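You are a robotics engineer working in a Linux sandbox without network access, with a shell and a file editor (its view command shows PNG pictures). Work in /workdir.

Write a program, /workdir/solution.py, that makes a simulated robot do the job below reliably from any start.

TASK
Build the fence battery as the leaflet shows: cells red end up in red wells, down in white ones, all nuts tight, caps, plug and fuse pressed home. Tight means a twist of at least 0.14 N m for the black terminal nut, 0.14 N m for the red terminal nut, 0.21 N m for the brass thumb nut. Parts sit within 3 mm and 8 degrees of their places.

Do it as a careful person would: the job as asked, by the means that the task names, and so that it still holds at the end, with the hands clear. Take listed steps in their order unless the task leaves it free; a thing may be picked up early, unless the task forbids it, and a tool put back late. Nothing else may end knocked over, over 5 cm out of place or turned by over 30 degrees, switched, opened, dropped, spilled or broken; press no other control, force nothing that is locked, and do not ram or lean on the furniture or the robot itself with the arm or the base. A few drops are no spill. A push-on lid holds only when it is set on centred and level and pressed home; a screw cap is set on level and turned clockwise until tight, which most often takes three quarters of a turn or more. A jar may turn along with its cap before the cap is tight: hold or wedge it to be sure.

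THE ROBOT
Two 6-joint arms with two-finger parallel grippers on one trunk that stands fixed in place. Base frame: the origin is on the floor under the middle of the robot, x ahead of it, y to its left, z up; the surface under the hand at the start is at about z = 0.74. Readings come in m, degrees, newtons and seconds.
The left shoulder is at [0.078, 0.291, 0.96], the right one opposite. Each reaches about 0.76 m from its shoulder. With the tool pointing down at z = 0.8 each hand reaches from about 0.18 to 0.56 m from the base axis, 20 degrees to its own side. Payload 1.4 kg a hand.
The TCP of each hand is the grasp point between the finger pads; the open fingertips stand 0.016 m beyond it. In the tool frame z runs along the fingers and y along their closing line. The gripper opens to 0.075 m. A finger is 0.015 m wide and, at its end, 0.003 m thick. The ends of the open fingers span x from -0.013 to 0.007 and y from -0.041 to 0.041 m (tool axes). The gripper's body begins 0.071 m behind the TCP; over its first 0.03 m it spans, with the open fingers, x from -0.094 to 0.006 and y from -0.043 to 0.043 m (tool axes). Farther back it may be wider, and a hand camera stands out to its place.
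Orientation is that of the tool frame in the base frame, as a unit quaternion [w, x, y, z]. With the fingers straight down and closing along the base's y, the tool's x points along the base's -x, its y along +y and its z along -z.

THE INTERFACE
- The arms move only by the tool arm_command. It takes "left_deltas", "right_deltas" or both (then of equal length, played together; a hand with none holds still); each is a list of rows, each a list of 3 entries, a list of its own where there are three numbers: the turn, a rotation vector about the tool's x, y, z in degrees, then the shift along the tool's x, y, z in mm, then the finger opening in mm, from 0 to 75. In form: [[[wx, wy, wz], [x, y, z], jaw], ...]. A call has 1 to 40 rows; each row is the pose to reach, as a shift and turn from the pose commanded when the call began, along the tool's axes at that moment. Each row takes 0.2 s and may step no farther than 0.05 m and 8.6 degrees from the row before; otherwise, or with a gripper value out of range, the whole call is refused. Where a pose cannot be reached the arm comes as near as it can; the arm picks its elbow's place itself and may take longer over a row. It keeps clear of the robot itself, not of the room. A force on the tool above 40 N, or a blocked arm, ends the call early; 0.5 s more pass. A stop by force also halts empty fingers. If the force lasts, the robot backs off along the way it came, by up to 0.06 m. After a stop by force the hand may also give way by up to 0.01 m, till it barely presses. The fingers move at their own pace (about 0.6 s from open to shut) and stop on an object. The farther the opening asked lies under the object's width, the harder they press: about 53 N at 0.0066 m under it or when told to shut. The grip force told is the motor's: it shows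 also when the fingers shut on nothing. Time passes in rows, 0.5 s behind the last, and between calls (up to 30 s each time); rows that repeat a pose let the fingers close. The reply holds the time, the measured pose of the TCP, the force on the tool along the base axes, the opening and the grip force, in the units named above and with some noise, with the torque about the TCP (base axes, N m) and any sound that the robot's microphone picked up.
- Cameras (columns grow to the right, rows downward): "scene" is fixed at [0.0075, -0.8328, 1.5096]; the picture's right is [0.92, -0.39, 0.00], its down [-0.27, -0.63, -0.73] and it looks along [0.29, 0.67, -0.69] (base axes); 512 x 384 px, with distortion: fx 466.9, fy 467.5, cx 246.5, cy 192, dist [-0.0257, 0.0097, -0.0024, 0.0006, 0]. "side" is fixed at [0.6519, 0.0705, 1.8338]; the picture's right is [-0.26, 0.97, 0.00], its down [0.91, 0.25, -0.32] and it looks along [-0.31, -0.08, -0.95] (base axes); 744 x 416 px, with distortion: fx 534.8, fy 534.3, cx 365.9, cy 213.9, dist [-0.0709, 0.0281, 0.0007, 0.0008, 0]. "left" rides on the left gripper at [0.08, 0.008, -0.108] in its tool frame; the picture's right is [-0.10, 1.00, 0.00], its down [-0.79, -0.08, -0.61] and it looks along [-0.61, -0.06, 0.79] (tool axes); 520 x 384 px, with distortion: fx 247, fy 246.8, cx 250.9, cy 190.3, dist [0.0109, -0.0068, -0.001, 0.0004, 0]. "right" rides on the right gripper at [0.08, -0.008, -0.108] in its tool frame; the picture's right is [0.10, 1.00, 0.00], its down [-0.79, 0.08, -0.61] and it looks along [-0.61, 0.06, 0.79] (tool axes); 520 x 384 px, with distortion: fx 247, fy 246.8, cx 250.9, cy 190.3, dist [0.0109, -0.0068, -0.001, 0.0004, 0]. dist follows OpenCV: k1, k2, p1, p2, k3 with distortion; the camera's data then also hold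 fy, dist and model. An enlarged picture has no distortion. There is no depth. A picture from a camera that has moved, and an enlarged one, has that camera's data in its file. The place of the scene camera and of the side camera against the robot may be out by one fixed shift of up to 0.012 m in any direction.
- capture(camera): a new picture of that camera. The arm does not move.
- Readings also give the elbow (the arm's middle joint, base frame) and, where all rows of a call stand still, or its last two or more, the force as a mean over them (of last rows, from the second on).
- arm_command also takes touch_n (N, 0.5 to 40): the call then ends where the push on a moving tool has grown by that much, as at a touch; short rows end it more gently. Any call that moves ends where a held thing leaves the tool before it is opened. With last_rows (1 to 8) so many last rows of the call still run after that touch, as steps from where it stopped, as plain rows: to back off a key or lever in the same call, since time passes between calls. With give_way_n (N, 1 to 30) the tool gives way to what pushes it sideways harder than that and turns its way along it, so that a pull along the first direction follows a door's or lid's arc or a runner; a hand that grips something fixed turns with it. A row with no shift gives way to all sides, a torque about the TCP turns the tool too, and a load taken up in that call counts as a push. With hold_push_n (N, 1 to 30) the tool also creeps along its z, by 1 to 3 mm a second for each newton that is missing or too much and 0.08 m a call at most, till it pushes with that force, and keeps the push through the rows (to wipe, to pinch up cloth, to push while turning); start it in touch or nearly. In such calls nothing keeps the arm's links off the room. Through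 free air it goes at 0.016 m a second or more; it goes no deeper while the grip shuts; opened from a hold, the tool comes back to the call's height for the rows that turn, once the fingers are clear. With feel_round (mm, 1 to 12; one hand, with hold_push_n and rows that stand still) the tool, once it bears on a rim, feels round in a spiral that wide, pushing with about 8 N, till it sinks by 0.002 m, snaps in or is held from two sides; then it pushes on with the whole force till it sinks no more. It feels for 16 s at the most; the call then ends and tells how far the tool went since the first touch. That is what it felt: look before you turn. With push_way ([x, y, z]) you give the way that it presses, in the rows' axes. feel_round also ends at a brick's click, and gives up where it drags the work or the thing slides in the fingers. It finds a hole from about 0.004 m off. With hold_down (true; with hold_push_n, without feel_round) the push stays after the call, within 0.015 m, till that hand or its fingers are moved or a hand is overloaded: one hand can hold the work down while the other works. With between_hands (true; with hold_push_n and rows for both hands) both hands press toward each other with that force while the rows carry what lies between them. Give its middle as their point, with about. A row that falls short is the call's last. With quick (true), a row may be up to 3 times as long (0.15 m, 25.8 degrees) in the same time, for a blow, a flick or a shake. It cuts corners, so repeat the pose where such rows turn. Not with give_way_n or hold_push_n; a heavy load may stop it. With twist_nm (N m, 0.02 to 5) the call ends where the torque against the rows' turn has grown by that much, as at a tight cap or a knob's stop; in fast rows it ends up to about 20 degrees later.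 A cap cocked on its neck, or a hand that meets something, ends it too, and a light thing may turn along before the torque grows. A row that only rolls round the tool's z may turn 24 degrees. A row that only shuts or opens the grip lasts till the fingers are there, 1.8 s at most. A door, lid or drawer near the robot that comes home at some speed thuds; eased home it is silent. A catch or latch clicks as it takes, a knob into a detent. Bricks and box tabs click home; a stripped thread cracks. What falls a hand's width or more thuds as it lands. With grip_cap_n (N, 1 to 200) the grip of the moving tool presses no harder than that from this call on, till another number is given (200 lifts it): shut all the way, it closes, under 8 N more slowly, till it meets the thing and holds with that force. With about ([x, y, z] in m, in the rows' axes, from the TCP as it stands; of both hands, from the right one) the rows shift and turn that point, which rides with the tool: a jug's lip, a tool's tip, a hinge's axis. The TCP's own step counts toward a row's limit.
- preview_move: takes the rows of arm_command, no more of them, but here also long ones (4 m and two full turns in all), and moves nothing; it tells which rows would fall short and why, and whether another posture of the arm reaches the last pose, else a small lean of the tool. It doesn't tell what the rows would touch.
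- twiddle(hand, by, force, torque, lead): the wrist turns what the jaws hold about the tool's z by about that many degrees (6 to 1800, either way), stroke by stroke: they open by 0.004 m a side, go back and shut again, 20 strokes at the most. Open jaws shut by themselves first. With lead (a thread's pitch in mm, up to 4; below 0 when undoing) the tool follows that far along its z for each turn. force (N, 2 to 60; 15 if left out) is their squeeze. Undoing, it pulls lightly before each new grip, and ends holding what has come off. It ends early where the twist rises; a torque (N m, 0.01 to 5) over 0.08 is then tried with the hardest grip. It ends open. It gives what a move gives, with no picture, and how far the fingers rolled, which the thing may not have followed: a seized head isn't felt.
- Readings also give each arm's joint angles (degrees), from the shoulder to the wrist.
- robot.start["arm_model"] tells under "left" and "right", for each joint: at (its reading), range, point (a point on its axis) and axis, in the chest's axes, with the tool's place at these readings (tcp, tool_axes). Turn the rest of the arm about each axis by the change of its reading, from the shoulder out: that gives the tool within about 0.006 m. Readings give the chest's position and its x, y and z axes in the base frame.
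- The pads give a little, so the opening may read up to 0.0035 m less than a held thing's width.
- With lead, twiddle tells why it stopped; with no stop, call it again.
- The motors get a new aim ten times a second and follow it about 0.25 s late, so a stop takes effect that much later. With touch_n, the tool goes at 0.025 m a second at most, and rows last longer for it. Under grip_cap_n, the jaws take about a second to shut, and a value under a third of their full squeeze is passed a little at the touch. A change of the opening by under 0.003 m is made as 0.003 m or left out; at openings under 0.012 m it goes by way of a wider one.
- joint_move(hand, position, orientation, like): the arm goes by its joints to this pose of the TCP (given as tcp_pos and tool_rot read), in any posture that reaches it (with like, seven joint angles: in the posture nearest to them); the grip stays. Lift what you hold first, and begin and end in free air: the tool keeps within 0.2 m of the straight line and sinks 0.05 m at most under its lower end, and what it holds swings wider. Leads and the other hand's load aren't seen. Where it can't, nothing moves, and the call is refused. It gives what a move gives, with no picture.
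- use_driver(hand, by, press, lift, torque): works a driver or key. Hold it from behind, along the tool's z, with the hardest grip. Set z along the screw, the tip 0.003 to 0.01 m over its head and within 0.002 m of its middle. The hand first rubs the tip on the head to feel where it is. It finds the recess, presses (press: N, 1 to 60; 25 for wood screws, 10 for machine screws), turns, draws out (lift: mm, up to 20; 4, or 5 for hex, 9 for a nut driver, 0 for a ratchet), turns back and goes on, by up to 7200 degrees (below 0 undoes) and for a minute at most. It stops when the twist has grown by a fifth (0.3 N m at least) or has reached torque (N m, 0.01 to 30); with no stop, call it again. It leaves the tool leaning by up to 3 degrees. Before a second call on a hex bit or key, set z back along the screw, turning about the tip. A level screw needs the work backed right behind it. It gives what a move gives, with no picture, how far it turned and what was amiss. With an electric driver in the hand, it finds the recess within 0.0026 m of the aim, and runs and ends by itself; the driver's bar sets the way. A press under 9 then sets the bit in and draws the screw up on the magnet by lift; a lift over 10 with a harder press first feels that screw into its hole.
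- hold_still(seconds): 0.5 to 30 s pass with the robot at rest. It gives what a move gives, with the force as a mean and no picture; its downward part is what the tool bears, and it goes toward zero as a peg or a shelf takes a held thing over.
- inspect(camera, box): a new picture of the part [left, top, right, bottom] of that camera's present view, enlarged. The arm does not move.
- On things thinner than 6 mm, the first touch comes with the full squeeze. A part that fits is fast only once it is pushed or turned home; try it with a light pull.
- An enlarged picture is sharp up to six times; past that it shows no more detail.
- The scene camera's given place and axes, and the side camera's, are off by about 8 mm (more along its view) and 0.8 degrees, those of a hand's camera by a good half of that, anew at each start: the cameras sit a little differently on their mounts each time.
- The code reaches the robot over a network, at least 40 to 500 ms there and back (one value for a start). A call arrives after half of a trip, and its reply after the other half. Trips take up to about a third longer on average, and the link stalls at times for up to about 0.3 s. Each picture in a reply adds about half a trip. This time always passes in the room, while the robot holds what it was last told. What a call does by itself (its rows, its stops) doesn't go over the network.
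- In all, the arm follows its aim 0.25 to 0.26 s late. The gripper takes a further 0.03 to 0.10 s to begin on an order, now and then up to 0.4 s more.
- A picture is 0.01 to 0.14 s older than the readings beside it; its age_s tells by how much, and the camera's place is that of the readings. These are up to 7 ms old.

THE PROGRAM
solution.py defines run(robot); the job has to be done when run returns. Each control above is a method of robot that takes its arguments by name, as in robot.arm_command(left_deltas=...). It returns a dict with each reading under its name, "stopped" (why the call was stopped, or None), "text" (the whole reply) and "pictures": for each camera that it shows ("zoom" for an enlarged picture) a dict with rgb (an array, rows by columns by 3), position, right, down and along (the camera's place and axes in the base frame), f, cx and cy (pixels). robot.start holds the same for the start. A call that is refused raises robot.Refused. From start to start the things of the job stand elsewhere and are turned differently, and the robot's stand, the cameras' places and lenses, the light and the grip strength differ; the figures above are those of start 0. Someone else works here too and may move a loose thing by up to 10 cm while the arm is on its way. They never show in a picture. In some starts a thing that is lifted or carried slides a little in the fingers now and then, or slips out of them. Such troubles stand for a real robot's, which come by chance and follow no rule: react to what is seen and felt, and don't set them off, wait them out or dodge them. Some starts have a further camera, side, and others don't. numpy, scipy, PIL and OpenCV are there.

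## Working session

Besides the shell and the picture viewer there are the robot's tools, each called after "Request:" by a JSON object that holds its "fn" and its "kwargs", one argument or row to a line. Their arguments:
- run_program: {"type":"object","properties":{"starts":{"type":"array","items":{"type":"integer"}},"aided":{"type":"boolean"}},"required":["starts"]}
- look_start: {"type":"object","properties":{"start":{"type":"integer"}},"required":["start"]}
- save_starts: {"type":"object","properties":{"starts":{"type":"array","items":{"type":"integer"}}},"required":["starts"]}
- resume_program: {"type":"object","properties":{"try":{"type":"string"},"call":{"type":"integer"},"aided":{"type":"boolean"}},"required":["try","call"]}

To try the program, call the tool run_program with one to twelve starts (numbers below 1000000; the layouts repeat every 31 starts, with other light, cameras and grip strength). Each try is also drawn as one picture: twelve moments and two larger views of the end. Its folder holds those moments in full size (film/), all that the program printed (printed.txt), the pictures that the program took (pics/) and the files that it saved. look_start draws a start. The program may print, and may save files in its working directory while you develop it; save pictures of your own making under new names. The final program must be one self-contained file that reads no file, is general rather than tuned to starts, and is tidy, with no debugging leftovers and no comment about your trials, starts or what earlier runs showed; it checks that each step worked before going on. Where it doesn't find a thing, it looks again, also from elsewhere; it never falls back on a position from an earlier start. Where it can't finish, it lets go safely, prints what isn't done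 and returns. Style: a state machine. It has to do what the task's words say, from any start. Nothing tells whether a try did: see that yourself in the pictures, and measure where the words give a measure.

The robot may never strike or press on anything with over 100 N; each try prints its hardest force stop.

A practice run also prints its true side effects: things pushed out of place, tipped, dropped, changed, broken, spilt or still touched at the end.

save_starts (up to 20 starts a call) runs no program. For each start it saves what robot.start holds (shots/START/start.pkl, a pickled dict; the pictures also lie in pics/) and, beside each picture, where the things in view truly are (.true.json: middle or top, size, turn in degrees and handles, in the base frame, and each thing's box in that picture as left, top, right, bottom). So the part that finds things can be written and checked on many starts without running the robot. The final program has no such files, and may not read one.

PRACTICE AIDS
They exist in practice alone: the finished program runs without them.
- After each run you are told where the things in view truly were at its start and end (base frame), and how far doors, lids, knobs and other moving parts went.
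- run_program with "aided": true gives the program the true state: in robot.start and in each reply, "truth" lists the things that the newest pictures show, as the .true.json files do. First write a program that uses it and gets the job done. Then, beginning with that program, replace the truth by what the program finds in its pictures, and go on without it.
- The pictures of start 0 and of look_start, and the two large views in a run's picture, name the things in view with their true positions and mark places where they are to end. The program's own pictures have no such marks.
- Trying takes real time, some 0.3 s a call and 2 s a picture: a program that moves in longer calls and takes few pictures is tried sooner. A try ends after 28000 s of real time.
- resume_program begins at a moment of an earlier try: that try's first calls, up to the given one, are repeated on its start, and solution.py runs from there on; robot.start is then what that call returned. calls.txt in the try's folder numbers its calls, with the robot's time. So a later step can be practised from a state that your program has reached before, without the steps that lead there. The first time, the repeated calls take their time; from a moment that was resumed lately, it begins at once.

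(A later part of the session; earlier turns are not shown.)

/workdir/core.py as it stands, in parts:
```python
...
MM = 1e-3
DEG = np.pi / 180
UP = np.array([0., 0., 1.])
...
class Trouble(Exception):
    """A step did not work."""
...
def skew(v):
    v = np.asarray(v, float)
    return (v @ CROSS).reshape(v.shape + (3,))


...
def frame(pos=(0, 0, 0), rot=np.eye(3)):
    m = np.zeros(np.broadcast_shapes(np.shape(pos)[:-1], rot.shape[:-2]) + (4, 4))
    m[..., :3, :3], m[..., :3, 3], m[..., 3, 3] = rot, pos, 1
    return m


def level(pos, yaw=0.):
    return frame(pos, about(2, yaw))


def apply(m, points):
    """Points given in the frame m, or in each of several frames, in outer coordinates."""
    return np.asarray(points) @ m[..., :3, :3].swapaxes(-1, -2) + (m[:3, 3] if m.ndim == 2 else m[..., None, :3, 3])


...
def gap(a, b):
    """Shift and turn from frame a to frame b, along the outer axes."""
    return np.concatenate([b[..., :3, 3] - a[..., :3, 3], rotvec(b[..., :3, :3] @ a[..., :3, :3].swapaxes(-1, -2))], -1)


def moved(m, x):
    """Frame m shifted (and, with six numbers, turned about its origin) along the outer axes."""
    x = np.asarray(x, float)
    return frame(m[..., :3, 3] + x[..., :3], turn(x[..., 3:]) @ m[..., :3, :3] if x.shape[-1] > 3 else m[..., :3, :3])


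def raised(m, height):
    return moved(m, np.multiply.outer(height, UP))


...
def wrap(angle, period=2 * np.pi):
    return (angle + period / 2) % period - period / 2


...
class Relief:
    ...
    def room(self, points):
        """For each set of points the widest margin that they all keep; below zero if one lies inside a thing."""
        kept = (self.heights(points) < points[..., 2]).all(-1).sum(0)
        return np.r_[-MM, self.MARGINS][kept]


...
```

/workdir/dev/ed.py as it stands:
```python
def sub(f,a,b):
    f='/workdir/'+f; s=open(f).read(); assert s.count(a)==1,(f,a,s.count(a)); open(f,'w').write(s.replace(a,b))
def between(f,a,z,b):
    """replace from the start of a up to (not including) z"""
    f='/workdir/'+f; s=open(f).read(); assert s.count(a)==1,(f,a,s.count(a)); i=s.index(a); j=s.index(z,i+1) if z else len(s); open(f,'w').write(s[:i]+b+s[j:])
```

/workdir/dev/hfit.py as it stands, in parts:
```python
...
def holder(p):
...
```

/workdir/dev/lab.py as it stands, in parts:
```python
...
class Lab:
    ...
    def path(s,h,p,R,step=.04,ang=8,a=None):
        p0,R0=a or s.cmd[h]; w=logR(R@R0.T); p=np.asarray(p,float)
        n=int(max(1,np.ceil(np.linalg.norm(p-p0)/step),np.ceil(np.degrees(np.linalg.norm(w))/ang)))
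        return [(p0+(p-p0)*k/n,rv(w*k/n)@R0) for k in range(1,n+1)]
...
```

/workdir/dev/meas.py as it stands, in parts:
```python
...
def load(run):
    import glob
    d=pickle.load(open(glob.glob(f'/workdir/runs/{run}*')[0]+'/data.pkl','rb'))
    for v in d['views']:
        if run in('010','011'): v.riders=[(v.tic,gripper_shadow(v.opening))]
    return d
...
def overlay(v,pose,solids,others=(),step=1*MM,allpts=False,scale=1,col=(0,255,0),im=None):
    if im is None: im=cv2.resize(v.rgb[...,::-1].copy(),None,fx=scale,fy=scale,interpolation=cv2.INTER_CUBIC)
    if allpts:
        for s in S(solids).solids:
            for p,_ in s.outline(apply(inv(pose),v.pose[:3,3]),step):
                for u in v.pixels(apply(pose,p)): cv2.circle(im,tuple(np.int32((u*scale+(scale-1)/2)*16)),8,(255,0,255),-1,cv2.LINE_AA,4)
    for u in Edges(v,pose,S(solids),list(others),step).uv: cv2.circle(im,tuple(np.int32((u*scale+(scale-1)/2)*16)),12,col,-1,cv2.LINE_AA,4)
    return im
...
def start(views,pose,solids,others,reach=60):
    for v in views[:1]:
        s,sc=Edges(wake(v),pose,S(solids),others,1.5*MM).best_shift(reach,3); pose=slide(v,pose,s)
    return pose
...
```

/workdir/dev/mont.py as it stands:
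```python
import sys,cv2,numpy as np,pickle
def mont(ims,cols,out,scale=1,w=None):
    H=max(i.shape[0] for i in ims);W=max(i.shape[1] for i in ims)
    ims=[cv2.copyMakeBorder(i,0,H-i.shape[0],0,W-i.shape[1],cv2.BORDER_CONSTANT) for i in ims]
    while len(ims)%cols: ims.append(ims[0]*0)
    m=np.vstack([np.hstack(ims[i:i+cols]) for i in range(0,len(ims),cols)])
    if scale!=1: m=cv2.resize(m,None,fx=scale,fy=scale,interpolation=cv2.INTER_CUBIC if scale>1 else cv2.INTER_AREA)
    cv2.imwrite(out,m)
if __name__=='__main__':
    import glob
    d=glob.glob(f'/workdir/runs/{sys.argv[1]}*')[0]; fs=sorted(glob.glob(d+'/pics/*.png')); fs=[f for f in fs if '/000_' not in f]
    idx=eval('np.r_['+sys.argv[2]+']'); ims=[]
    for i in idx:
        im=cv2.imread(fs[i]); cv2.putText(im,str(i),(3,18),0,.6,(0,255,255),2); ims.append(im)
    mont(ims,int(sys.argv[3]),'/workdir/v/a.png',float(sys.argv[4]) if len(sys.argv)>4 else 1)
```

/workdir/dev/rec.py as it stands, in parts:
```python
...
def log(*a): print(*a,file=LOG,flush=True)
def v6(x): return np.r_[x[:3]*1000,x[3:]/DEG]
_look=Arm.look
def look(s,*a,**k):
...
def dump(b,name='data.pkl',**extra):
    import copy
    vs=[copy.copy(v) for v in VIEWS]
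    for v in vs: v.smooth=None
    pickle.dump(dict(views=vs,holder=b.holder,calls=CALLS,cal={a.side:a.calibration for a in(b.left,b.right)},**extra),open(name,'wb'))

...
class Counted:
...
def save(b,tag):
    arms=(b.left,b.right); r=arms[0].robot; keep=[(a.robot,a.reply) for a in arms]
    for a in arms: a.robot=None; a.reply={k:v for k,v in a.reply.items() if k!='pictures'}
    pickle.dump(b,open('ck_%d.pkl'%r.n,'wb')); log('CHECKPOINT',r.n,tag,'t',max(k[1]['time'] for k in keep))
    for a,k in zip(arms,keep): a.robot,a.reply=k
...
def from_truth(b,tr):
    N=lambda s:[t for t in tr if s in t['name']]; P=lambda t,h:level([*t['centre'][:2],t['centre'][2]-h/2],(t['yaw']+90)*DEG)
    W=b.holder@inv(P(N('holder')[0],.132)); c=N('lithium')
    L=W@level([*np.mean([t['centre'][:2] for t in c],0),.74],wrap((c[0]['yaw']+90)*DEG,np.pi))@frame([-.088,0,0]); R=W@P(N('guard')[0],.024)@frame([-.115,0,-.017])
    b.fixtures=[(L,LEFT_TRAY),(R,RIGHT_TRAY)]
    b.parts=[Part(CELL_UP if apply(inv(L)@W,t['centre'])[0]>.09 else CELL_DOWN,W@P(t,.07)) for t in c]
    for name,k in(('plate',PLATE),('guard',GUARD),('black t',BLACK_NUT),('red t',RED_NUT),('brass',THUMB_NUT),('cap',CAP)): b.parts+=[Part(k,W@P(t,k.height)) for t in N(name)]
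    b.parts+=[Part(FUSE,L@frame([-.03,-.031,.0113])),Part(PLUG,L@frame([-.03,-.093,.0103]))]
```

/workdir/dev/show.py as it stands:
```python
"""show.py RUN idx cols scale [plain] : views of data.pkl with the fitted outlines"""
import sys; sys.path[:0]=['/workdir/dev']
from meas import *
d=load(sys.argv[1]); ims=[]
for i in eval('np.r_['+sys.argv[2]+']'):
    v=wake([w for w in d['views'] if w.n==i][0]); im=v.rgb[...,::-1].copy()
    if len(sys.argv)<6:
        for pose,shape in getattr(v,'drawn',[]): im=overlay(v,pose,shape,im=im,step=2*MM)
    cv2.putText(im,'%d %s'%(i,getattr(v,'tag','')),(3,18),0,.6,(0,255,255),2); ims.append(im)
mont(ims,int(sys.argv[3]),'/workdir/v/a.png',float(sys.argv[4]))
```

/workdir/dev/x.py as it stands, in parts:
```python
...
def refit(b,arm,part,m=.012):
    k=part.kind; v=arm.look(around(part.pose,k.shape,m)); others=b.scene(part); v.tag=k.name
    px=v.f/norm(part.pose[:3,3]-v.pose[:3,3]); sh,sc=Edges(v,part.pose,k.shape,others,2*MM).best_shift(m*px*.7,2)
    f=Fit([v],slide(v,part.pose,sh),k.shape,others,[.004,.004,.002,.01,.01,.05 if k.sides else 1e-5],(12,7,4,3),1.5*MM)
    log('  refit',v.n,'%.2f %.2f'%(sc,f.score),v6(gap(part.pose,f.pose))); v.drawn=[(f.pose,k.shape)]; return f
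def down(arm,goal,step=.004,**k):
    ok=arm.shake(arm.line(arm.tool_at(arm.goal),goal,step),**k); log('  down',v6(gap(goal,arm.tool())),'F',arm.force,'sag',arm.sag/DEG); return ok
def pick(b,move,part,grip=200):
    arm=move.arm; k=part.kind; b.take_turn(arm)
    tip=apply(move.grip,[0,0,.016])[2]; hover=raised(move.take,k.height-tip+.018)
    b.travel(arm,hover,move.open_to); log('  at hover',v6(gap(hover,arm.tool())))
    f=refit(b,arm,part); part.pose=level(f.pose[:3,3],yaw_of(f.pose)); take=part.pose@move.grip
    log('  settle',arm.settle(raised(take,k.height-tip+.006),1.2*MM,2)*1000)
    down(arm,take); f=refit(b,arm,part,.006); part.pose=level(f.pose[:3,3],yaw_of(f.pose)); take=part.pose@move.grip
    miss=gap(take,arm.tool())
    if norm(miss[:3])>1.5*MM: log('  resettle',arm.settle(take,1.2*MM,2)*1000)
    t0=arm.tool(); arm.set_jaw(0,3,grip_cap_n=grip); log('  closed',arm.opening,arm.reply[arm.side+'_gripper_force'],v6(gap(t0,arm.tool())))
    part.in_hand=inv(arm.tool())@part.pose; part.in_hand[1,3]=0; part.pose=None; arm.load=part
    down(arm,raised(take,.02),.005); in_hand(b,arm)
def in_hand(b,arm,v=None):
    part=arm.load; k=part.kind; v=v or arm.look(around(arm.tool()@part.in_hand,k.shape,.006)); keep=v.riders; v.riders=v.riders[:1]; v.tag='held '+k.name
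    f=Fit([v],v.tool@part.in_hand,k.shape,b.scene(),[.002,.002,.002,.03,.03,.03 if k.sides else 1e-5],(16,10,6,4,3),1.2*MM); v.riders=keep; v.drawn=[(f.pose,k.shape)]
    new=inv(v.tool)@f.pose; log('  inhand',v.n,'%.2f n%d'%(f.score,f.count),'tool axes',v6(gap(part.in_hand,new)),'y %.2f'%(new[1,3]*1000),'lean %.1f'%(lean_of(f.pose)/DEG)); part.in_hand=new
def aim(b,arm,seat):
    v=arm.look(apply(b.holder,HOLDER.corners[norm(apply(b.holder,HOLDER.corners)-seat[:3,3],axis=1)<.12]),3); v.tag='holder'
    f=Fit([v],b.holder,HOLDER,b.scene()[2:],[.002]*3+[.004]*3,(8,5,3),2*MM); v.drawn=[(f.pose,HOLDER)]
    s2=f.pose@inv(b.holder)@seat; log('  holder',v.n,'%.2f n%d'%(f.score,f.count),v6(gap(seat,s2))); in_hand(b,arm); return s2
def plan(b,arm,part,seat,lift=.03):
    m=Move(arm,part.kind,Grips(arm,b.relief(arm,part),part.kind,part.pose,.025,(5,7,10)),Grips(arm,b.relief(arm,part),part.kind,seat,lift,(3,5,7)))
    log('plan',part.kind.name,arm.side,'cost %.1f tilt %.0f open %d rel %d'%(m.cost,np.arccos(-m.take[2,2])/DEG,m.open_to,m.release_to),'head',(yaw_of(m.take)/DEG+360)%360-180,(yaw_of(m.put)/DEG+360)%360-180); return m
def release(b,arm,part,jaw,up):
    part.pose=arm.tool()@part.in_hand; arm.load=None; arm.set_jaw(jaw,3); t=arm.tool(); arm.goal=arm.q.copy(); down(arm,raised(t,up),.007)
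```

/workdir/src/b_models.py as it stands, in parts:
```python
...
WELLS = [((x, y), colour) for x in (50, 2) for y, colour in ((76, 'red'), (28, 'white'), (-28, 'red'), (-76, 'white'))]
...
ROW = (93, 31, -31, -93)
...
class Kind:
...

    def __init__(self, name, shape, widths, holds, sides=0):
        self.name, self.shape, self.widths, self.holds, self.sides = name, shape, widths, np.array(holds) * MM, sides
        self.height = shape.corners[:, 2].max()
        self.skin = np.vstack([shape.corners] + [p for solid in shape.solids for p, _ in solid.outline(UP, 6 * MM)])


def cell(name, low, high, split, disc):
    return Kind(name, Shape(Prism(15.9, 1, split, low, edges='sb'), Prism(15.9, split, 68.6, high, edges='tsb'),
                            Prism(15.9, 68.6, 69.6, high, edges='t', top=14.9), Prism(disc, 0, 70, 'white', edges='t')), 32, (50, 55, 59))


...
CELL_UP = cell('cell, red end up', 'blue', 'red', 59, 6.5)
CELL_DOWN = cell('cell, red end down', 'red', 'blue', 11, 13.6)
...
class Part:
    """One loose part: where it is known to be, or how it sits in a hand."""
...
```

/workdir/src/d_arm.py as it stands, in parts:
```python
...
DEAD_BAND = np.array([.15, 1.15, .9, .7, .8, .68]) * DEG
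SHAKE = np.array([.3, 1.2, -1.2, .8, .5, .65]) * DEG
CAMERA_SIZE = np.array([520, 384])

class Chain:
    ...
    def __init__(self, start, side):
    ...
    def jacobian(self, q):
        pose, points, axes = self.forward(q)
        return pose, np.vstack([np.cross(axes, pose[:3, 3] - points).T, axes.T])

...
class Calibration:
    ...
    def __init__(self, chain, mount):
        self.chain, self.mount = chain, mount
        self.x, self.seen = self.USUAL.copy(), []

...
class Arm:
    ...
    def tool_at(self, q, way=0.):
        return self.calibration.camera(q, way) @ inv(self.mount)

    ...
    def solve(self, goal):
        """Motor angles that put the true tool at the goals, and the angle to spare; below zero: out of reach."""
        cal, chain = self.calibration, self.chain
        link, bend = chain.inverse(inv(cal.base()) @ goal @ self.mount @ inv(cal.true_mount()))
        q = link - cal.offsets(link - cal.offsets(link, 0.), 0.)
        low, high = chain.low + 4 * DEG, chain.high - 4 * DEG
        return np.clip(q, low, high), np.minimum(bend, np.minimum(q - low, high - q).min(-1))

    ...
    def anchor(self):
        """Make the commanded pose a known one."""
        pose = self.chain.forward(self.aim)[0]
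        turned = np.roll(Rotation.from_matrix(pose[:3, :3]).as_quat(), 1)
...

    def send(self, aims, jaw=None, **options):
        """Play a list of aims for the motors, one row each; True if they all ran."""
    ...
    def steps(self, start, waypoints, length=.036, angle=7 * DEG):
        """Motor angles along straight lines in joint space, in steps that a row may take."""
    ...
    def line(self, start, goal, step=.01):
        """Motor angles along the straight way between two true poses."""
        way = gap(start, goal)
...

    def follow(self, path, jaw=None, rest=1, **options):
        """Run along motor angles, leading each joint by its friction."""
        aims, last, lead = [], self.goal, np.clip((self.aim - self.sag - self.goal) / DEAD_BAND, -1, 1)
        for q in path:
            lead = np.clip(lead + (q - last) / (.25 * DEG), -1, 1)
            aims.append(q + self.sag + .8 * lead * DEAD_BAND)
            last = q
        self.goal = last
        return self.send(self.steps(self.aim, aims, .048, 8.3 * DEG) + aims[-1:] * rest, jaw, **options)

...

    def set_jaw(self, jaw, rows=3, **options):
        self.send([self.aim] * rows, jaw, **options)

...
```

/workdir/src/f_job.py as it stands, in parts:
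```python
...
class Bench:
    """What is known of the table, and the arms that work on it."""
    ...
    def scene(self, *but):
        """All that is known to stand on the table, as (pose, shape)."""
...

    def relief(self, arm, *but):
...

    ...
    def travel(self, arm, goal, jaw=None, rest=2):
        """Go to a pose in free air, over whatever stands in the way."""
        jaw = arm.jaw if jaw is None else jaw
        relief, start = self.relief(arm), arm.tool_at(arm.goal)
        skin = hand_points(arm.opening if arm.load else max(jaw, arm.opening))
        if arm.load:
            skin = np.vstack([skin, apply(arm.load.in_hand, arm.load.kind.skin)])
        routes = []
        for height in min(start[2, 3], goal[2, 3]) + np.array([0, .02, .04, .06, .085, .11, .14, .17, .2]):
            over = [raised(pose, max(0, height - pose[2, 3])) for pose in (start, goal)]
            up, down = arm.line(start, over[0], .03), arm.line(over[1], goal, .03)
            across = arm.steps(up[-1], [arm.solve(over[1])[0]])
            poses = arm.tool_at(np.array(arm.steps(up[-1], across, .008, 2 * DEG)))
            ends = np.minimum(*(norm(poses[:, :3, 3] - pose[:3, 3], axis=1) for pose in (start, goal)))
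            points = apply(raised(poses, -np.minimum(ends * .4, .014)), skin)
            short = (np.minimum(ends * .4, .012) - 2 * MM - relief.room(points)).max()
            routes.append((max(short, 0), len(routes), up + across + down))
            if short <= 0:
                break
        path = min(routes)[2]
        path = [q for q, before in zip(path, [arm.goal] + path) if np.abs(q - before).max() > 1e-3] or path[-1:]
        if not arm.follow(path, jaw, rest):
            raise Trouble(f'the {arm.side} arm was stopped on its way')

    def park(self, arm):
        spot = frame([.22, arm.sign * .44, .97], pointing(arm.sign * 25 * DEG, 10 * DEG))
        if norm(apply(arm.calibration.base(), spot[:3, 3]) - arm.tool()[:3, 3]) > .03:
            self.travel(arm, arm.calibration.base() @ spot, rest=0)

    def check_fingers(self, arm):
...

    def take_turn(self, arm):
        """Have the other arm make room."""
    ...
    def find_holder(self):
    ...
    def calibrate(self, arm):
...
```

Request:
{"fn": "run_program", "kwargs": {
  "starts": [14,0],
  "aided": true
}}

```text
start 14: the program ran to its end; ended at 216 s after 125 calls; force stops 0; side effects: none; picture: runs/016_start14/film.png
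truly, at the start (base frame, m): cell holder middle [0.444, -0.08, 0.806], turned -91.0 degrees; lithium cell middle [0.563, 0.122, 0.784], turned -90.0 degrees; lithium cell middle [0.498, 0.121, 0.784], turned 90.0 degrees; lithium cell middle [0.562, 0.184, 0.784], turned -90.0 degrees; lithium cell middle [0.497, 0.183, 0.784], turned 90.0 degrees; lithium cell middle [0.562, 0.246, 0.784], turned -90.0 degrees; lithium cell middle [0.497, 0.245, 0.784], turned 90.0 degrees; lithium cell middle [0.561, 0.308, 0.784], turned -90.0 degrees; lithium cell middle [0.496, 0.307, 0.784], turned 90.0 degrees; copper link plate middle [0.443, -0.32, 0.757], turned -90.0 degrees; copper link plate middle [0.443, -0.44, 0.757], turned -90.0 degrees; clear terminal guard middle [0.538, -0.38, 0.769], turned -90.0 degrees; black terminal nut middle [0.411, 0.307, 0.759], turned -90.0 degrees; red terminal nut middle [0.412, 0.245, 0.759], turned -90.0 degrees; brass thumb nut middle [0.363, -0.284, 0.756], turned -90.0 degrees; white stud cap middle [0.381, -0.389, 0.758], turned -150.0 degrees
truly, at the end (base frame, m): cell holder middle [0.444, -0.081, 0.806], turned -91.0 degrees; lithium cell middle [0.495, -0.006, 0.791], turned -179.0 degrees; lithium cell middle [0.448, -0.005, 0.791], turned 79.0 degrees; lithium cell middle [0.562, 0.184, 0.784], turned -90.0 degrees; lithium cell middle [0.497, 0.183, 0.784], turned 90.0 degrees; lithium cell middle [0.562, 0.246, 0.784], turned -90.0 degrees; lithium cell middle [0.497, 0.245, 0.784], turned 90.0 degrees; lithium cell middle [0.561, 0.308, 0.784], turned -90.0 degrees; lithium cell middle [0.496, 0.307, 0.784], turned 90.0 degrees; copper link plate middle [0.443, -0.32, 0.757], turned -90.0 degrees; copper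 link plate middle [0.443, -0.44, 0.757], turned -90.0 degrees; clear terminal guard middle [0.538, -0.38, 0.769], turned -90.0 degrees; black terminal nut middle [0.411, 0.307, 0.759], turned -90.0 degrees; red terminal nut middle [0.412, 0.245, 0.759], turned -90.0 degrees; brass thumb nut middle [0.363, -0.284, 0.756], turned -90.0 degrees; white stud cap middle [0.381, -0.389, 0.758], turned -150.0 degrees

start 0: the program ran to its end; ended at 234 s after 125 calls; force stops 0; side effects: none; picture: runs/016_start0/film.png
truly, at the start (base frame, m): cell holder middle [0.402, -0.072, 0.806], turned -92.0 degrees; lithium cell middle [0.493, 0.124, 0.784], turned -90.0 degrees; lithium cell middle [0.428, 0.124, 0.784], turned 90.0 degrees; lithium cell middle [0.493, 0.186, 0.784], turned -90.0 degrees; lithium cell middle [0.428, 0.186, 0.784], turned 90.0 degrees; lithium cell middle [0.493, 0.248, 0.784], turned -90.0 degrees; lithium cell middle [0.428, 0.248, 0.784], turned 90.0 degrees; lithium cell middle [0.493, 0.31, 0.784], turned -90.0 degrees; lithium cell middle [0.428, 0.31, 0.784], turned 90.0 degrees; copper link plate middle [0.396, -0.312, 0.757], turned -87.0 degrees; copper link plate middle [0.37, -0.523, 0.755], turned -162.0 degrees; clear terminal guard middle [0.493, -0.368, 0.769], turned -87.0 degrees; black terminal nut middle [0.276, 0.323, 0.759], turned -156.0 degrees; red terminal nut middle [0.343, 0.248, 0.759], turned -90.0 degrees; brass thumb nut middle [0.306, -0.261, 0.756], turned 15.0 degrees; white stud cap middle [0.32, -0.404, 0.758], turned -87.0 degrees
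truly, at the end (base frame, m): cell holder middle [0.402, -0.072, 0.806], turned -92.0 degrees; lithium cell middle [0.468, -0.007, 0.811], turned -43.0 degrees; lithium cell middle [0.387, 0.054, 0.769], turned -26.0 degrees; lithium cell middle [0.493, 0.186, 0.784], turned -90.0 degrees; lithium cell middle [0.428, 0.186, 0.784], turned 90.0 degrees; lithium cell middle [0.493, 0.248, 0.784], turned -90.0 degrees; lithium cell middle [0.428, 0.248, 0.784], turned 90.0 degrees; lithium cell middle [0.493, 0.31, 0.784], turned -90.0 degrees; lithium cell middle [0.428, 0.31, 0.784], turned 90.0 degrees; copper link plate middle [0.396, -0.312, 0.757], turned -87.0 degrees; copper link plate middle [0.37, -0.523, 0.755], turned -162.0 degrees; clear terminal guard middle [0.493, -0.368, 0.769], turned -87.0 degrees; black terminal nut middle [0.276, 0.323, 0.759], turned -156.0 degrees; red terminal nut middle [0.343, 0.248, 0.759], turned -90.0 degrees; brass thumb nut middle [0.306, -0.261, 0.756], turned 15.0 degrees; white stud cap middle [0.32, -0.404, 0.758], turned -87.0 degrees
```

```bash
cd /workdir && for s in 14 0; do grep -v learn runs/016_start$s/log.txt | grep -v '^left\|^right\|^chest' | sed 's/sag.*//' | cut -c1-170; echo ====; done
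```

```text
t_joint angles: [-28.0, 5.5, 0.0, 101.2, 73.4, 90.6, -27.5]
fingers left [-0.52  3.14 -3.36  0.18 -0.02 -0.12]
_joint angles: [-39.8, -13.0, 0.0, 117.5, 65.7, 87.4, -14.8]
fingers right [  8.07   1.05 -12.2   -0.12  -0.09   0.1 ]
CHECKPOINT 59 ready t 73.5
plan cell, red end up left cost 1.3 tilt 40 open 52 rel 46 head -9.02383392260299 -100.02383392257764
  at hover [-0.46  3.04  1.65  0.02  0.32  0.29]
  refit 25 0.82 0.66 [-0.57  1.23  0.29  0.11 -0.22  0.  ]
  settle 6.426477613433385
  down [ 1.45 -0.36  2.62 -0.05 -0.33 -0.1 ] F [-0.8 -0.1  0.4] 
  refit 26 0.75 0.58 [ 0.65  2.21  0.09  0.17 -0.26  0.  ]
  resettle 0.5637524088800473
  closed 31.099999999999998 58.7 [ 0.16  0.29  0.01  0.07 -0.02 -0.05]
  down [-1.6   0.82 -7.59  0.08  0.61 -0.12] F [ 0.3 -0.9 -2.6] 
  inhand 27 0.56 n197 tool axes [-0.49  0.97 -0.83 -0.72 -0.27  0.61] y 0.97 lean 1.0
CHECKPOINT 70 picked t 94.3
  hover [ 2.06  5.23  1.85  0.74 -0.16  0.55]
  settle 3.5023471386183056
  holder 28 0.52 n638 [-0.53  0.43  1.78 -0.01 -0.21 -0.01]
  inhand 29 0.61 n236 tool axes [ 0.2   0.01 -0.49  0.04 -1.46  0.  ] y 0.98 lean 1.0
  down [ 0.96 -0.36  1.51 -0.61  0.2  -0.02] F [ 2.7 -0.6 -0.9] 
  down [ 0.21  1.09  3.78 -0.15  0.04  0.11] F [-5.6  2.2 -1.5] 
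  down [ 0.44  1.26  6.36 -0.07  0.19  0.13] F [-1.7  0.7 -1.2] 
  down [-0.42  0.55  9.41 -0.35  0.08  0.11] F [-0.2  0.2  0.5] 
  down [-0.23  0.95 20.27 -1.    0.3   0.6 ] F [1.  2.4 5.1] 
  inhand 30 0.53 n168 tool axes [ 0.11 -0.07 -0.12 -0.02  0.16  0.01] y 0.92 lean 0.8
  down [ 0.1   0.82  6.41 -0.68  0.47  0.31] F [ 3.6 -1.6  1.1] 
  inhand 31 0.55 n168 tool axes [-0.03 -0.05 -0.04  0.01  0.04 -0.  ] y 0.87 lean 0.4
  down [ 1.76 -1.55  3.76 -0.49 -0.49 -0.02] F [ 3.8 -0.1 -0.3] 
CHECKPOINT 99 placed t 160.9
plan cell, red end down left cost 0.8 tilt 35 open 52 rel 46 head -19.023833922567974 -30.02383392259901
  at hover [ 2.98 -5.64 10.6  -1.27 -1.18 -1.05]
  refit 32 0.75 0.62 [ 0.65  3.62 -0.03  0.01 -0.27  0.  ]
  settle 2.4199306461822583
  down [ 2.21 -1.36  4.64 -0.31 -0.64 -0.34] F [-1.2  0.3 -0.3] 
  refit 33 0.81 0.74 [-0.17  0.25 -0.06  0.16  0.24 -0.  ]
  resettle 0.800796569482538
  closed 30.8 58.2 [ 0.12 -0.13 -0.02 -0.09 -0.03 -0.03]
  down [-4.35  1.79 -6.75  0.55  1.42 -0.2 ] F [ 0.  -0.1 -2.2] 
  inhand 34 0.71 n197 tool axes [-0.82 -0.34 -0.33  0.14  0.2  -0.1 ] y -0.34 lean 1.8
CHECKPOINT 110 picked t 182.7
  hover [-4.49  3.29 -1.61  1.01  0.95 -0.13]
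  settle 1.336159938427192
  holder 35 0.61 n959 [ 1.5   1.49  1.2   0.1  -0.15  0.09]
  inhand 36 0.66 n174 tool axes [ 0.65  0.46 -0.27 -0.77  1.64  0.54] y 0.11 lean 2.1
  down [-1.44  1.18 -1.22  0.37  0.27 -0.02] F [-0.1 -1.4 -2.1] 
  down [-0.29  0.88  3.43 -0.19 -0.19 -0.03] F [-3.   0.8 -1.9] 
  down [-0.04 -0.06  2.56 -0.19  0.07 -0.16] F [ 0.6  0.9 -1. ] 
  down [ 0.32  0.09  8.99 -0.1  -0.03 -0.19] F [-1.   0.6  2.5] 
  down [ 0.52  0.18 20.05 -0.25 -0.34 -0.25] F [-4.3  2.5  7. ] 
  inhand 37 0.61 n106 tool axes [ 0.49 -0.08 -1.41  0.64 -1.32 -0.46] y 0.03 lean 1.9
  down [-0.51 -0.04  6.4  -0.51 -0.09 -0.32] F [-2.4  2.5 -0.2] 
  down [ 6.33 -3.45  5.63 -1.01 -1.25 -0.07] F [ 1.4 -0.8  0.2] 
CHECKPOINT 125 placed t 215.8
====
1
fingers left [-4.52  0.38  4.65  0.09  0.04 -0.02]
ht_joint angles: [-40.5, -13.0, 0.0, 117.7, 65.6, 87.2, -15.4]
fingers right [-2.57  4.37  7.03 -0.    0.12 -0.25]
CHECKPOINT 59 ready t 84.9
plan cell, red end up left cost 0.5 tilt 10 open 52 rel 46 head -17.715158587489782 30.28484141244465
  at hover [ 0.53  0.87  2.41  0.42 -0.31  0.23]
  refit 25 0.64 0.49 [-1.12  0.48  0.12  0.23  0.16  0.  ]
  settle 4.224150862298022
  down [ 0.7  -1.14  4.96 -0.3  -0.63 -0.09] F [-1.6  0.2 -0.5] 
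  refit 26 0.70 0.53 [ 1.09  0.92  0.12 -0.34 -0.52 -0.  ]
  resettle 1.9801703034725147
  closed 31.099999999999998 52.8 [ 0.26  0.43  0.15  0.19 -0.05  0.03]
  down [-1.25  0.61 -6.01  0.34  0.73 -0.02] F [ 0.5  0.  -1.5] 
  inhand 27 0.49 n241 tool axes [ 0.5   0.23 -1.27 -0.4  -0.77  0.07] y 0.23 lean 0.5
CHECKPOINT 70 picked t 108.1
  hover [-1.3   1.84  1.36  0.11  0.29 -0.31]
  settle 1.0920428908235638
  holder 28 0.73 n570 [ 1.12  1.55  0.93 -0.01 -0.04  0.09]
  inhand 29 0.52 n177 tool axes [ 0.37  0.44 -0.72 -0.51 -0.02  0.09] y 0.66 lean 0.8
  down [ 0.42 -0.21 -1.23  0.28  0.05 -0.19] F [ 1.5 -0.9 -2. ] 
  down [ 2.53 -1.82  8.53 -0.65 -0.86 -0.27] F [ 1.5 -0.6  1.1] 
  down [ 2.47 -1.76 21.59 -0.78 -1.07 -0.26] F [ 1.2 -1.   5. ] 
  down [ 2.02 -1.96 28.88 -0.98 -1.36 -0.31] F [-4.   2.7  5.3] 
  down [ 2.34 -1.39 40.12 -1.29 -1.73 -0.52] F [-1.4  0.8 11.4] 
  inhand 30 0.54 n162 tool axes [-0.11 -0.03 -0.35 -0.03 -0.34  0.01] y 0.63 lean 2.3
  down [ 2.23 -1.67 26.38 -1.29 -1.75 -0.45] F [-2.8  2.5  4.8] 
  inhand 31 0.48 n176 tool axes [ 0.59 -0.53 -0.04  0.58  0.81 -0.1 ] y 0.10 lean 3.8
  down [ 3.4  -3.66 10.91 -0.93 -1.29 -0.18] F [ 1.1 -0.5  0.5] 
CHECKPOINT 99 placed t 176.4
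plan cell, red end down left cost 0.5 tilt 20 open 52 rel 46 head -27.715158587467386 -39.71515858748512
  at hover [ 4.34 -4.06  8.97 -0.43 -1.26 -0.03]
  refit 32 0.70 0.64 [ 0.42  1.32 -0.56 -0.15 -0.06 -0.  ]
  settle 0.9363027627661351
  down [ 1.76 -0.17  2.92 -0.2  -0.36  0.01] F [-2.4  1.  -0.3] 
  refit 33 0.74 0.61 [-0.08  0.99  0.48 -0.23 -0.19 -0.  ]
  resettle 0.9692136492978671
  closed 30.8 52.9 [ 0.07 -0.29  0.06 -0.04 -0.05 -0.03]
  down [-3.53  1.98 -5.41  0.22  0.67 -0.04] F [-0.5  0.3 -1.6] 
  inhand 34 0.63 n193 tool axes [ 0.38 -0.4   0.1   0.16  1.71 -0.06] y -0.40 lean 2.7
CHECKPOINT 110 picked t 199.1
  hover [-3.37  4.05 -1.11 -0.03  0.65  0.04]
  settle 2.6767796321430293
  holder 35 0.65 n784 [ 0.61  0.33  1.05  0.06 -0.11 -0.03]
  inhand 36 0.56 n202 tool axes [ 0.13  0.38 -2.03 -0.13 -2.19  0.05] y -0.02 lean 1.8
  down [ 1.04 -0.53  1.66 -0.27 -0.42  0.05] F [-0.1 -0.7 -1.6] 
  down [ 2.5  -1.9   7.65 -0.57 -0.64  0.02] F [-0.2  0.4 -0.8] 
  down [ 3.24 -3.37 20.8  -1.04 -1.39 -0.08] F [-3.1  3.4  3.8] 
  down [ 3.81 -2.84 28.52 -1.16 -1.48  0.11] F [-1.8  1.8  8.3] 
  down [ 6.02 -5.15 39.54 -1.75 -2.31 -0.06] F [-4.6  3.7 13.5] 
  inhand 37 0.59 n197 tool axes [ 2.61 -0.27 -1.52  0.27  2.34 -0.1 ] y -0.29 lean 0.6
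  down [ 3.95 -3.75 25.91 -1.41 -1.59 -0.01] F [-3.2  2.6  7.1] 
  down [ 2.83 -2.73  3.16 -0.5  -0.64 -0.  ] F [ 0.6  0.8 -0.2] 
CHECKPOINT 125 placed t 233.9
====
```

```bash
cd /workdir && cat > /tmp/t.py <<'E'
import sys; sys.path[:0]=['/workdir/dev']
from meas import *
for s in(14,0):
    d=load('016_start%d'%s); ch=d['cal']['left'].chain
    for c in d['calls']:
        if 'k' in c or norm(c['F'])>7:
            J=ch.jacobian(c['q'])[1]; tau=-J.T@np.r_[c['F'],c['T']]; e=c['aim']-c['q']-c['sag']
            print(c.get('k','-'),'e',e/DEG,'tau',tau,'F',c['F'],c['T'])
E
python3 /tmp/t.py; python3 dev/show.py 016_start0 25:31,35:38 3 .9
```

```text
0 e [ 1.16  0.93  0.21 -0.85 -1.71 -0.38] tau [ 1.26 -0.89 -1.37 -0.98 -0.53 -0.12] F [-2.4  4.6 -0.7] [ 0.07 -0.07  0.01]
0 e [-0.69  0.41  0.19 -0.76  1.9  -0.48] tau [-1.36 -0.96 -0.94 -0.52  0.33 -0.13] F [-2.7 -1.2 -1.3] [-0.02  0.06 -0.02]
1 e [ 0.56  2.53  0.72 -1.04  1.39 -0.47] tau [-0.27  0.02 -1.47 -1.58  0.22 -0.32] F [-6.3  3.8  2. ] [-0.01  0.02  0.  ]
1 e [ 0.16 -0.76 -0.32 -0.79  0.19 -0.28] tau [-0.26 -1.84 -1.56 -0.69 -0.19 -0.11] F [-2.3  1.  -3. ] [ 0.04 -0.02  0.01]
2 e [0.15 1.72 0.33 0.97 0.49 0.03] tau [-0.86 -0.69 -1.7  -1.41  0.28 -0.3 ] F [-6.   2.2  0.3] [-0.03  0.01  0.03]
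2 e [ 0.1   0.21 -0.83 -1.98  0.   -0.58] tau [ 0.75 -1.02 -0.97 -0.54 -0.37 -0.06] F [-0.8  2.4 -1.4] [ 0.07  0.05 -0.05]
3 e [0.14 0.44 0.76 2.19 0.1  0.41] tau [ 0.46  0.04  0.72  0.77 -0.18  0.16] F [ 3.1 -1.2 -0.9] [-0.03 -0.05  0.03]
3 e [ 0.17  1.14 -0.88 -3.55  0.29 -0.68] tau [ 0.55 -0.08 -0.47 -0.52 -0.14 -0.13] F [-1.   2.   0.6] [ 0.08  0.12 -0.02]
4 e [-0.13  0.93  0.08 -0.78  2.58 -0.38] tau [-1.55 -1.74 -2.39 -1.64  0.47 -0.37] F [-7.   1.3 -1.6] [-0.12  0.09  0.02]
4 e [ 0.68  0.41  0.21 -0.85 -1.92  0.13] tau [-0.09 -1.57 -1.65 -0.93 -0.23 -0.16] F [-3.2  2.  -2.1] [ 0.08 -0.03  0.02]
5 e [ 0.32  0.62  0.78 -0.68  0.4   0.42] tau [-0.06 -0.59 -0.47 -0.19 -0.07 -0.01] F [-0.6  0.3 -1. ] [ 0.01 -0.01 -0.01]
5 e [ 0.12  0.91 -0.23 -1.29  0.5  -0.78] tau [-0.51 -1.08 -1.28 -0.81  0.07 -0.22] F [-3.1  0.9 -1.2] [0.01 0.05 0.05]
- e [ 0.12  2.7   0.71 -2.97  0.21  0.3 ] tau [-0.31  2.19  0.09 -0.67  0.07 -0.02] F [-4.3  2.5  7. ] [0.3  0.32 0.04]
- e [ 0.15  1.04 -0.79  0.18  0.63  0.92] tau [-0.05 -1.74 -2.29 -1.69 -0.02  0.35] F [-5.5   4.27 -2.35] [-0.06  0.   -0.07]
- e [ 0.02  2.74  1.48 -2.52  0.13  0.3 ] tau [-0.13  1.94  0.06 -1.14  0.03  0.18] F [-4.   2.7  5.3] [ 0.12 -0.01  0.01]
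- e [ 0.13  4.12  1.49 -3.38  0.23  0.61] tau [-0.1   5.19  2.53 -0.27  0.12  0.04] F [-1.4  0.8 11.4] [0.17 0.02 0.01]
0 e [ 0.91  2.41  1.67 -2.22 -1.11  0.48] tau [ 1.37  1.88 -0.23 -1.46 -0.39  0.3 ] F [-3.1  5.9  5.5] [ 0.06  0.08 -0.01]
0 e [-0.53  2.79  0.69 -1.39  2.3   0.17] tau [-1.08  1.9   0.48 -0.63  0.47  0.03] F [-3.4 -0.2  4.7] [0.04 0.04 0.02]
1 e [ 0.14  4.53  1.9  -2.2   0.62  0.17] tau [ 0.12  4.03  0.92 -1.4   0.03  0.23] F [-5.   4.1  9.9] [ 0.1  -0.06  0.01]
1 e [-0.01  1.07 -0.17 -0.19  0.2   0.07] tau [ 0.28 -0.59 -0.27  0.05 -0.12  0.02] F [ 0.6  0.3 -1.3] [ 0.    0.   -0.02]
2 e [-0.09  3.72  1.41  0.51 -0.01 -0.13] tau [-0.22  3.41  1.26 -0.56  0.1   0.11] F [-2.9  1.7  7.7] [ 0.06 -0.12 -0.01]
2 e [ 0.    1.58  0.73 -2.24  0.09  0.17] tau [-0.24 -0.15 -1.2  -1.36  0.    0.19] F [-4.6  2.8  1.1] [0.12 0.01 0.04]
3 e [ 0.    2.42  1.49  1.59  0.09 -0.12] tau [ 0.1   0.53 -0.75 -1.14 -0.09  0.22] F [-4.1  3.4  2.1] [-0.01 -0.14 -0.01]
3 e [ 0.04  3.05  0.33 -3.38  0.08  0.47] tau [-0.37  2.93  1.42 -0.21  0.15 -0.06] F [-1.1 -0.3  6.6] [0.22 0.11 0.09]
4 e [-0.35  2.33  1.72 -0.68  2.68 -0.03] tau [-0.3   2.26  0.98 -0.26  0.34  0.02] F [-1.3  0.3  5.1] [-0.08  0.17 -0.02]
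4 e [ 0.45  2.56  1.22 -0.29 -2.19  0.27] tau [ 0.64  1.91  0.64 -0.41 -0.33  0.11] F [-1.   2.3  4.4] [ 0.19 -0.13  0.02]
5 e [ 0.23  2.27  1.84 -1.18  0.39  0.47] tau [-0.26  2.65  1.27 -0.16  0.12  0.01] F [-1.   0.1  5.8] [0.13 0.03 0.01]
5 e [ 0.04  2.27  1.8  -0.33  0.72 -0.02] tau [-0.26  1.37 -0.08 -0.93  0.07  0.11] F [-3.6  2.   3.8] [ 0.09 -0.03  0.04]
- e [ 0.06  3.1   1.48 -2.71 -0.04 -0.07] tau [ 0.05  3.24  1.43 -0.29  0.01  0.03] F [-1.8  1.8  8.3] [ 0.11  0.11 -0.03]
- e [ 0.02  4.38  1.86 -3.36 -0.04  0.05] tau [-0.13  5.29  1.96 -0.65  0.05  0.01] F [-4.6  3.7 13.5] [ 0.09  0.01 -0.01]
- e [ 0.04  2.95  1.09 -1.92  0.12 -0.04] tau [-0.1   2.49  0.55 -0.69  0.1  -0.01] F [-3.2  2.6  7.1] [ 0.1   0.17 -0.02]
```

```bash
cd /workdir
python3 - <<'E'
import sys; sys.path[:0]=['/workdir/dev']
from ed import *
between('src/f_job.py',"        routes = []\n","    def park","""        routes = []
        for height in min(start[2, 3], goal[2, 3]) + np.array([0, .02, .04, .06, .085, .11, .14, .17, .2]):
            over = [raised(pose, max(0, height - pose[2, 3])) for pose in (start, goal)]
            up, down = arm.line(start, over[0], .025), arm.line(over[1], goal, .025)
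            across = arm.steps(up[-1], [arm.solve(over[1])[0]])
            poses = arm.tool_at(np.array(arm.steps(up[-1], across, .008, 2 * DEG)))
            ends = np.minimum(*(norm(gap(poses, pose) * [1, 1, 1, .1, .1, .1], axis=1) for pose in (start, goal)))
            points = apply(raised(poses, -np.minimum(ends * .6, .028)), skin)
            short = (np.minimum(ends * .4, .012) - 2 * MM - relief.room(points)).max()
            routes.append((max(short, 0), len(routes), [up, across, down]))
            if short <= 0:
                break
        path, last = [], arm.goal
        for leg in min(routes)[2]:
            if np.abs(leg[-1] - last).max() > 1e-3:
                path, last = path + path[-1:] + leg, leg[-1]
        if not arm.follow(path or [last], jaw, rest):
            raise Trouble(f'the {arm.side} arm was stopped on its way')

""")
sub('dev/rec.py',"L=W@level([*np.mean([t['centre'][:2] for t in c],0),.74],wrap((c[0]['yaw']+90)*DEG,np.pi))@frame([-.088,0,0]);","""Y=level([0,0,0],wrap((c[0]['yaw']+90)*DEG,np.pi)); C=apply(inv(Y),[t['centre'] for t in c]); L=W@Y@frame([*((C.min(0)+C.max(0))/2)[:2]-[.088,0],.74]);""")
sub('dev/rec.py',"b.parts=[Part(CELL_UP if apply(inv(L)@W,t['centre'])[0]>.09 else CELL_DOWN,W@P(t,.07)) for t in c]","b.parts=[Part(k,L@frame(np.array([x,y,9])*MM)) for k,x in((CELL_UP,120.2),(CELL_DOWN,55.5)) for y in ROW[::-1]]")
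sub('dev/rec.py',"def v6(x): return np.r_[x[:3]*1000,x[3:]/DEG]","def v6(x): return np.r_[x[:3]*1000,x[3:]/DEG]\nimport os; START=int(os.getcwd().split('start')[-1]) if 'start' in os.getcwd() else 0")
sub('dev/show.py',"im=overlay(v,pose,shape,im=im,step=2*MM)","im=overlay(v,pose,shape,getattr(v,'others',[]),im=im,step=2*MM)")
sub('dev/x.py',"v.drawn=[(f.pose,k.shape)]; return f","v.drawn=[(f.pose,k.shape)]; v.others=others; return f")
sub('dev/x.py',"[.002,.002,.002,.03,.03,.03 if k.sides else 1e-5],(16,10,6,4,3),1.2*MM); v.riders=keep;","[.001,.001,.001,.015,.015,.03 if k.sides else 1e-5],(12,8,5,3),1.2*MM); v.others=b.scene();")
sub('dev/x.py',"""    if norm(miss[:3])>1.5*MM: log""","""    if norm(miss[:3]*[1,1,.5])>2*MM: log""")
sub('dev/x.py',"down(arm,raised(take,.02),.005)","down(arm,raised(take,.03),.006)")
sub('dev/x.py',",'sag',arm.sag/DEG","")
sub('src/b_models.py',"def __init__(self, name, shape, widths, holds, sides=0):\n","def __init__(self, name, shape, widths, holds, sides=0, weight=0.):\n        self.weight = weight\n")
sub('src/b_models.py',"32, (50, 55, 59))","32, (50, 55, 59), weight=1.4)")
sub('src/d_arm.py',"CAMERA_SIZE =","STIFFNESS = np.array([80., 80, 80, 10, 10, 10])\nWRIST = np.array([0, 0, 0, 1, 1, 0])\nCAMERA_SIZE =")
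between('src/d_arm.py',"    def follow(","    def set_jaw",'''    def strain(self, q, force, point):
        """How far the aims must lie beyond q for this point of the tool to push with this force."""
        tool, jac = self.chain.jacobian(np.asarray(q))
        return jac.T @ np.r_[force, np.cross(tool[:3, :3] @ point, force)] / STIFFNESS

    def rest_aim(self, q, push=0.):
        """The aims with which the motors would stand at q without friction, pushing the load down with that force."""
        if self.load is None:
            return q + self.sag + self.strain(q, -push * UP, FINGERTIP)
        return q + self.sag + self.strain(q, (self.load.kind.weight - push) * UP, self.load.in_hand[:3, 3])

    def follow(self, path, jaw=None, rest=1, push=0., **options):
        """Run along motor angles, leading each joint by its friction."""
        aims, last, lead = [], self.goal, np.clip((self.aim - self.rest_aim(self.goal, push)) / DEAD_BAND, -1, 1)
        for q in path:
            lead = np.clip(lead + (q - last) / (.25 * DEG), -1, 1)
            aims.append(self.rest_aim(q, push) + .8 * lead * DEAD_BAND)
            last = q
        self.goal = last
        return self.send(self.steps(self.aim, aims, .048, 8.3 * DEG) + aims[-1:] * rest, jaw, **options)

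    def tremble(self, aims, size=2.9, jaw=None, **options):
        """Play aims with a tremble that takes the friction out of the joints and dies away at the end."""
        sizes = np.r_[np.ones(len(aims)), np.linspace(1, .35, 7)[1:], 0, 0]
        aims = np.array(aims + aims[-1:] * 8) + np.outer(sizes * (-1) ** np.arange(len(sizes)), size * SHAKE)
        done = self.send(self.steps(self.aim, aims, .049, 8.5 * DEG), jaw, **options)
        self.way = self.way * (size == 0)
        return done

    def shake(self, path, jaw=None, push=0., **options):
        """Run along motor angles, trembling; the downward push may be one number for each step."""
        self.goal = path[-1]
        return self.tremble([self.rest_aim(q, f) for q, f in zip(path, push * np.ones(len(path)))], jaw=jaw, **options)

    def settle(self, goal, within=.8 * MM, tries=3, jaw=None, point=(0, 0, 0)):
        """Bring the tool in free air to a nearby pose, exactly; returns by how much the point misses its place."""
        q = self.solve(goal)[0]
        for attempt in range(tries):
            self.shake(self.steps(self.goal, [q], .008, 2 * DEG) + [q], jaw)
            miss = norm((apply(self.tool(), point) - apply(goal, point)) * [1, 1, .6])
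            self.sag = np.clip(self.sag + (q - self.q) / (attempt + 1.6), -3 * DEG, 3 * DEG)
            if miss < within:
                break
        return miss

    def landing(self, point, target):
        """The turns of the shoulder and the wrist that bring this point of the tool to the target, and its slopes."""
        tool, jac = self.tool(), self.chain.jacobian(self.q)[1]
        slopes = jac[:3] - skew(tool[:3, :3] @ point) @ jac[3:]
        turns = np.zeros(6)
        turns[[1, 3, 4]] = np.linalg.solve(slopes[:, [1, 3, 4]], target - apply(tool, point))
        return turns, slopes

    def trim(self, point, target, within=.7 * MM, tries=4):
        """Set the wrist so that the shoulder alone will bring this point of the tool down on the target."""
        for attempt in range(tries + 1):
            turns, slopes = self.landing(point, target)
            miss = slopes @ (turns * WRIST)
            miss = norm(miss - slopes[:, 1] * miss[2] / slopes[2, 1])
            if miss < within + attempt * .1 * MM or attempt == tries:
                return miss
            self.tremble([self.aim + turns * WRIST * (.7 if attempt else 1)] * 2, 2.9 * WRIST)

    def land(self, point, target, beyond=4 * MM):
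        """Lower the arm by its shoulder alone, on an arc that friction cannot bend."""
        turns, slopes = self.landing(point, target)
        shoulder = np.eye(6)[1]
        first = shoulder * (self.rest_aim(self.q) + DEAD_BAND - self.aim)
        rest = shoulder * (turns[1] - beyond / slopes[2, 1])
        self.send([self.aim + first + rest * k for k in (0, .25, .5, .75, 1, 1)])
        self.goal = self.q.copy()

''')
sub('src/d_arm.py',"CAMERA_SIZE =","FINGERTIP = np.array([0, 0, .016])\nCAMERA_SIZE =")
E
python3 build.py
cat >> dev/x.py <<'E'
def foot(arm,seat): return v6(gap(seat,arm.tool()@arm.load.in_hand))[:5]
def attempt(b,arm,seat,depth,off=(0,0)):
    ih=arm.load.in_hand; mouth=moved(seat,[*off,depth]); pt=ih[:3,3]
    arm.settle(raised(mouth,.007)@inv(ih),3*MM,2,point=pt); f0=foot(arm,seat); n=arm.robot.n
    m=arm.trim(pt,mouth[:3,3]); n=arm.robot.n-n; arm.land(pt,mouth[:3,3]); f1=foot(arm,seat)
    q=arm.solve(raised(mouth,-.003)@inv(ih))[0]; arm.shake([q]*4,push=np.array([.5,1.5,2.5,2.5])); f2=foot(arm,seat)
    log('  try',np.array(off)*1000,'hover',f0[:3],'trim %d %.1f'%(n,m*1000),'land',f1[:3],'shake',f2,'F',arm.force); return f2[2]<depth*1000-2.5
def drive(b,arm,seat,push):
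    ih=arm.load.in_hand; path=arm.line(arm.tool(),seat@inv(ih),.003); arm.shake(path+path[-1:]*2,push=push); log('  drive',foot(arm,seat),'F',arm.force)
def begin(robot):
    b=Bench(Counted(robot)); L,R=b.left,b.right
    for a in(L,R):
        a.anchor(); b.take_turn(a); b.check_fingers(a); a.set_jaw(75,1)
    b.find_holder()
    for a in(R,L): b.take_turn(a); b.calibrate(a)
    from_truth(b,robot.start['truth']); save(b,'ready'); return b
E
cat > solution.py <<'E'
import sys; sys.path[:0]=['/workdir/dev']
from x import *
def run(robot):
    b=begin(robot); L,R=b.left,b.right
    try:
        for i,w in((0,0),(4,5)):
            part=b.parts[i]; seat=b.holder@frame(np.r_[WELLS[w][0],16]*MM); m=plan(b,L,part,seat); pick(b,m,part); save(b,'picked'); seat=m.target
            b.travel(L,raised(seat,.04)@inv(part.in_hand)); log('  hover',foot(L,seat))
            log('  settle',L.settle(raised(seat,.028)@inv(part.in_hand),2*MM,2)*1000); seat=aim(b,L,seat)
            for off in((0,0),(2,0),(0,2),(-2,0),(0,-2),(3,0),(0,3),(-3,0),(0,-3),(0,0)):
                if attempt(b,L,seat,.018,np.array(off)*MM) and off==(0,0): drive(b,L,seat,3)
                last=L.tool()
                if off==(0,0): in_hand(b,L)
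                L.shake(L.line(L.tool(),raised(seat,.028)@inv(part.in_hand),.006))
            for k in range(4):
                if attempt(b,L,seat,.018): break
            drive(b,L,seat,3); release(b,L,part,m.release_to,.03); save(b,'placed')
    finally: dump(b)
E
python3 -c "import core"
```

```text
(no output)
```

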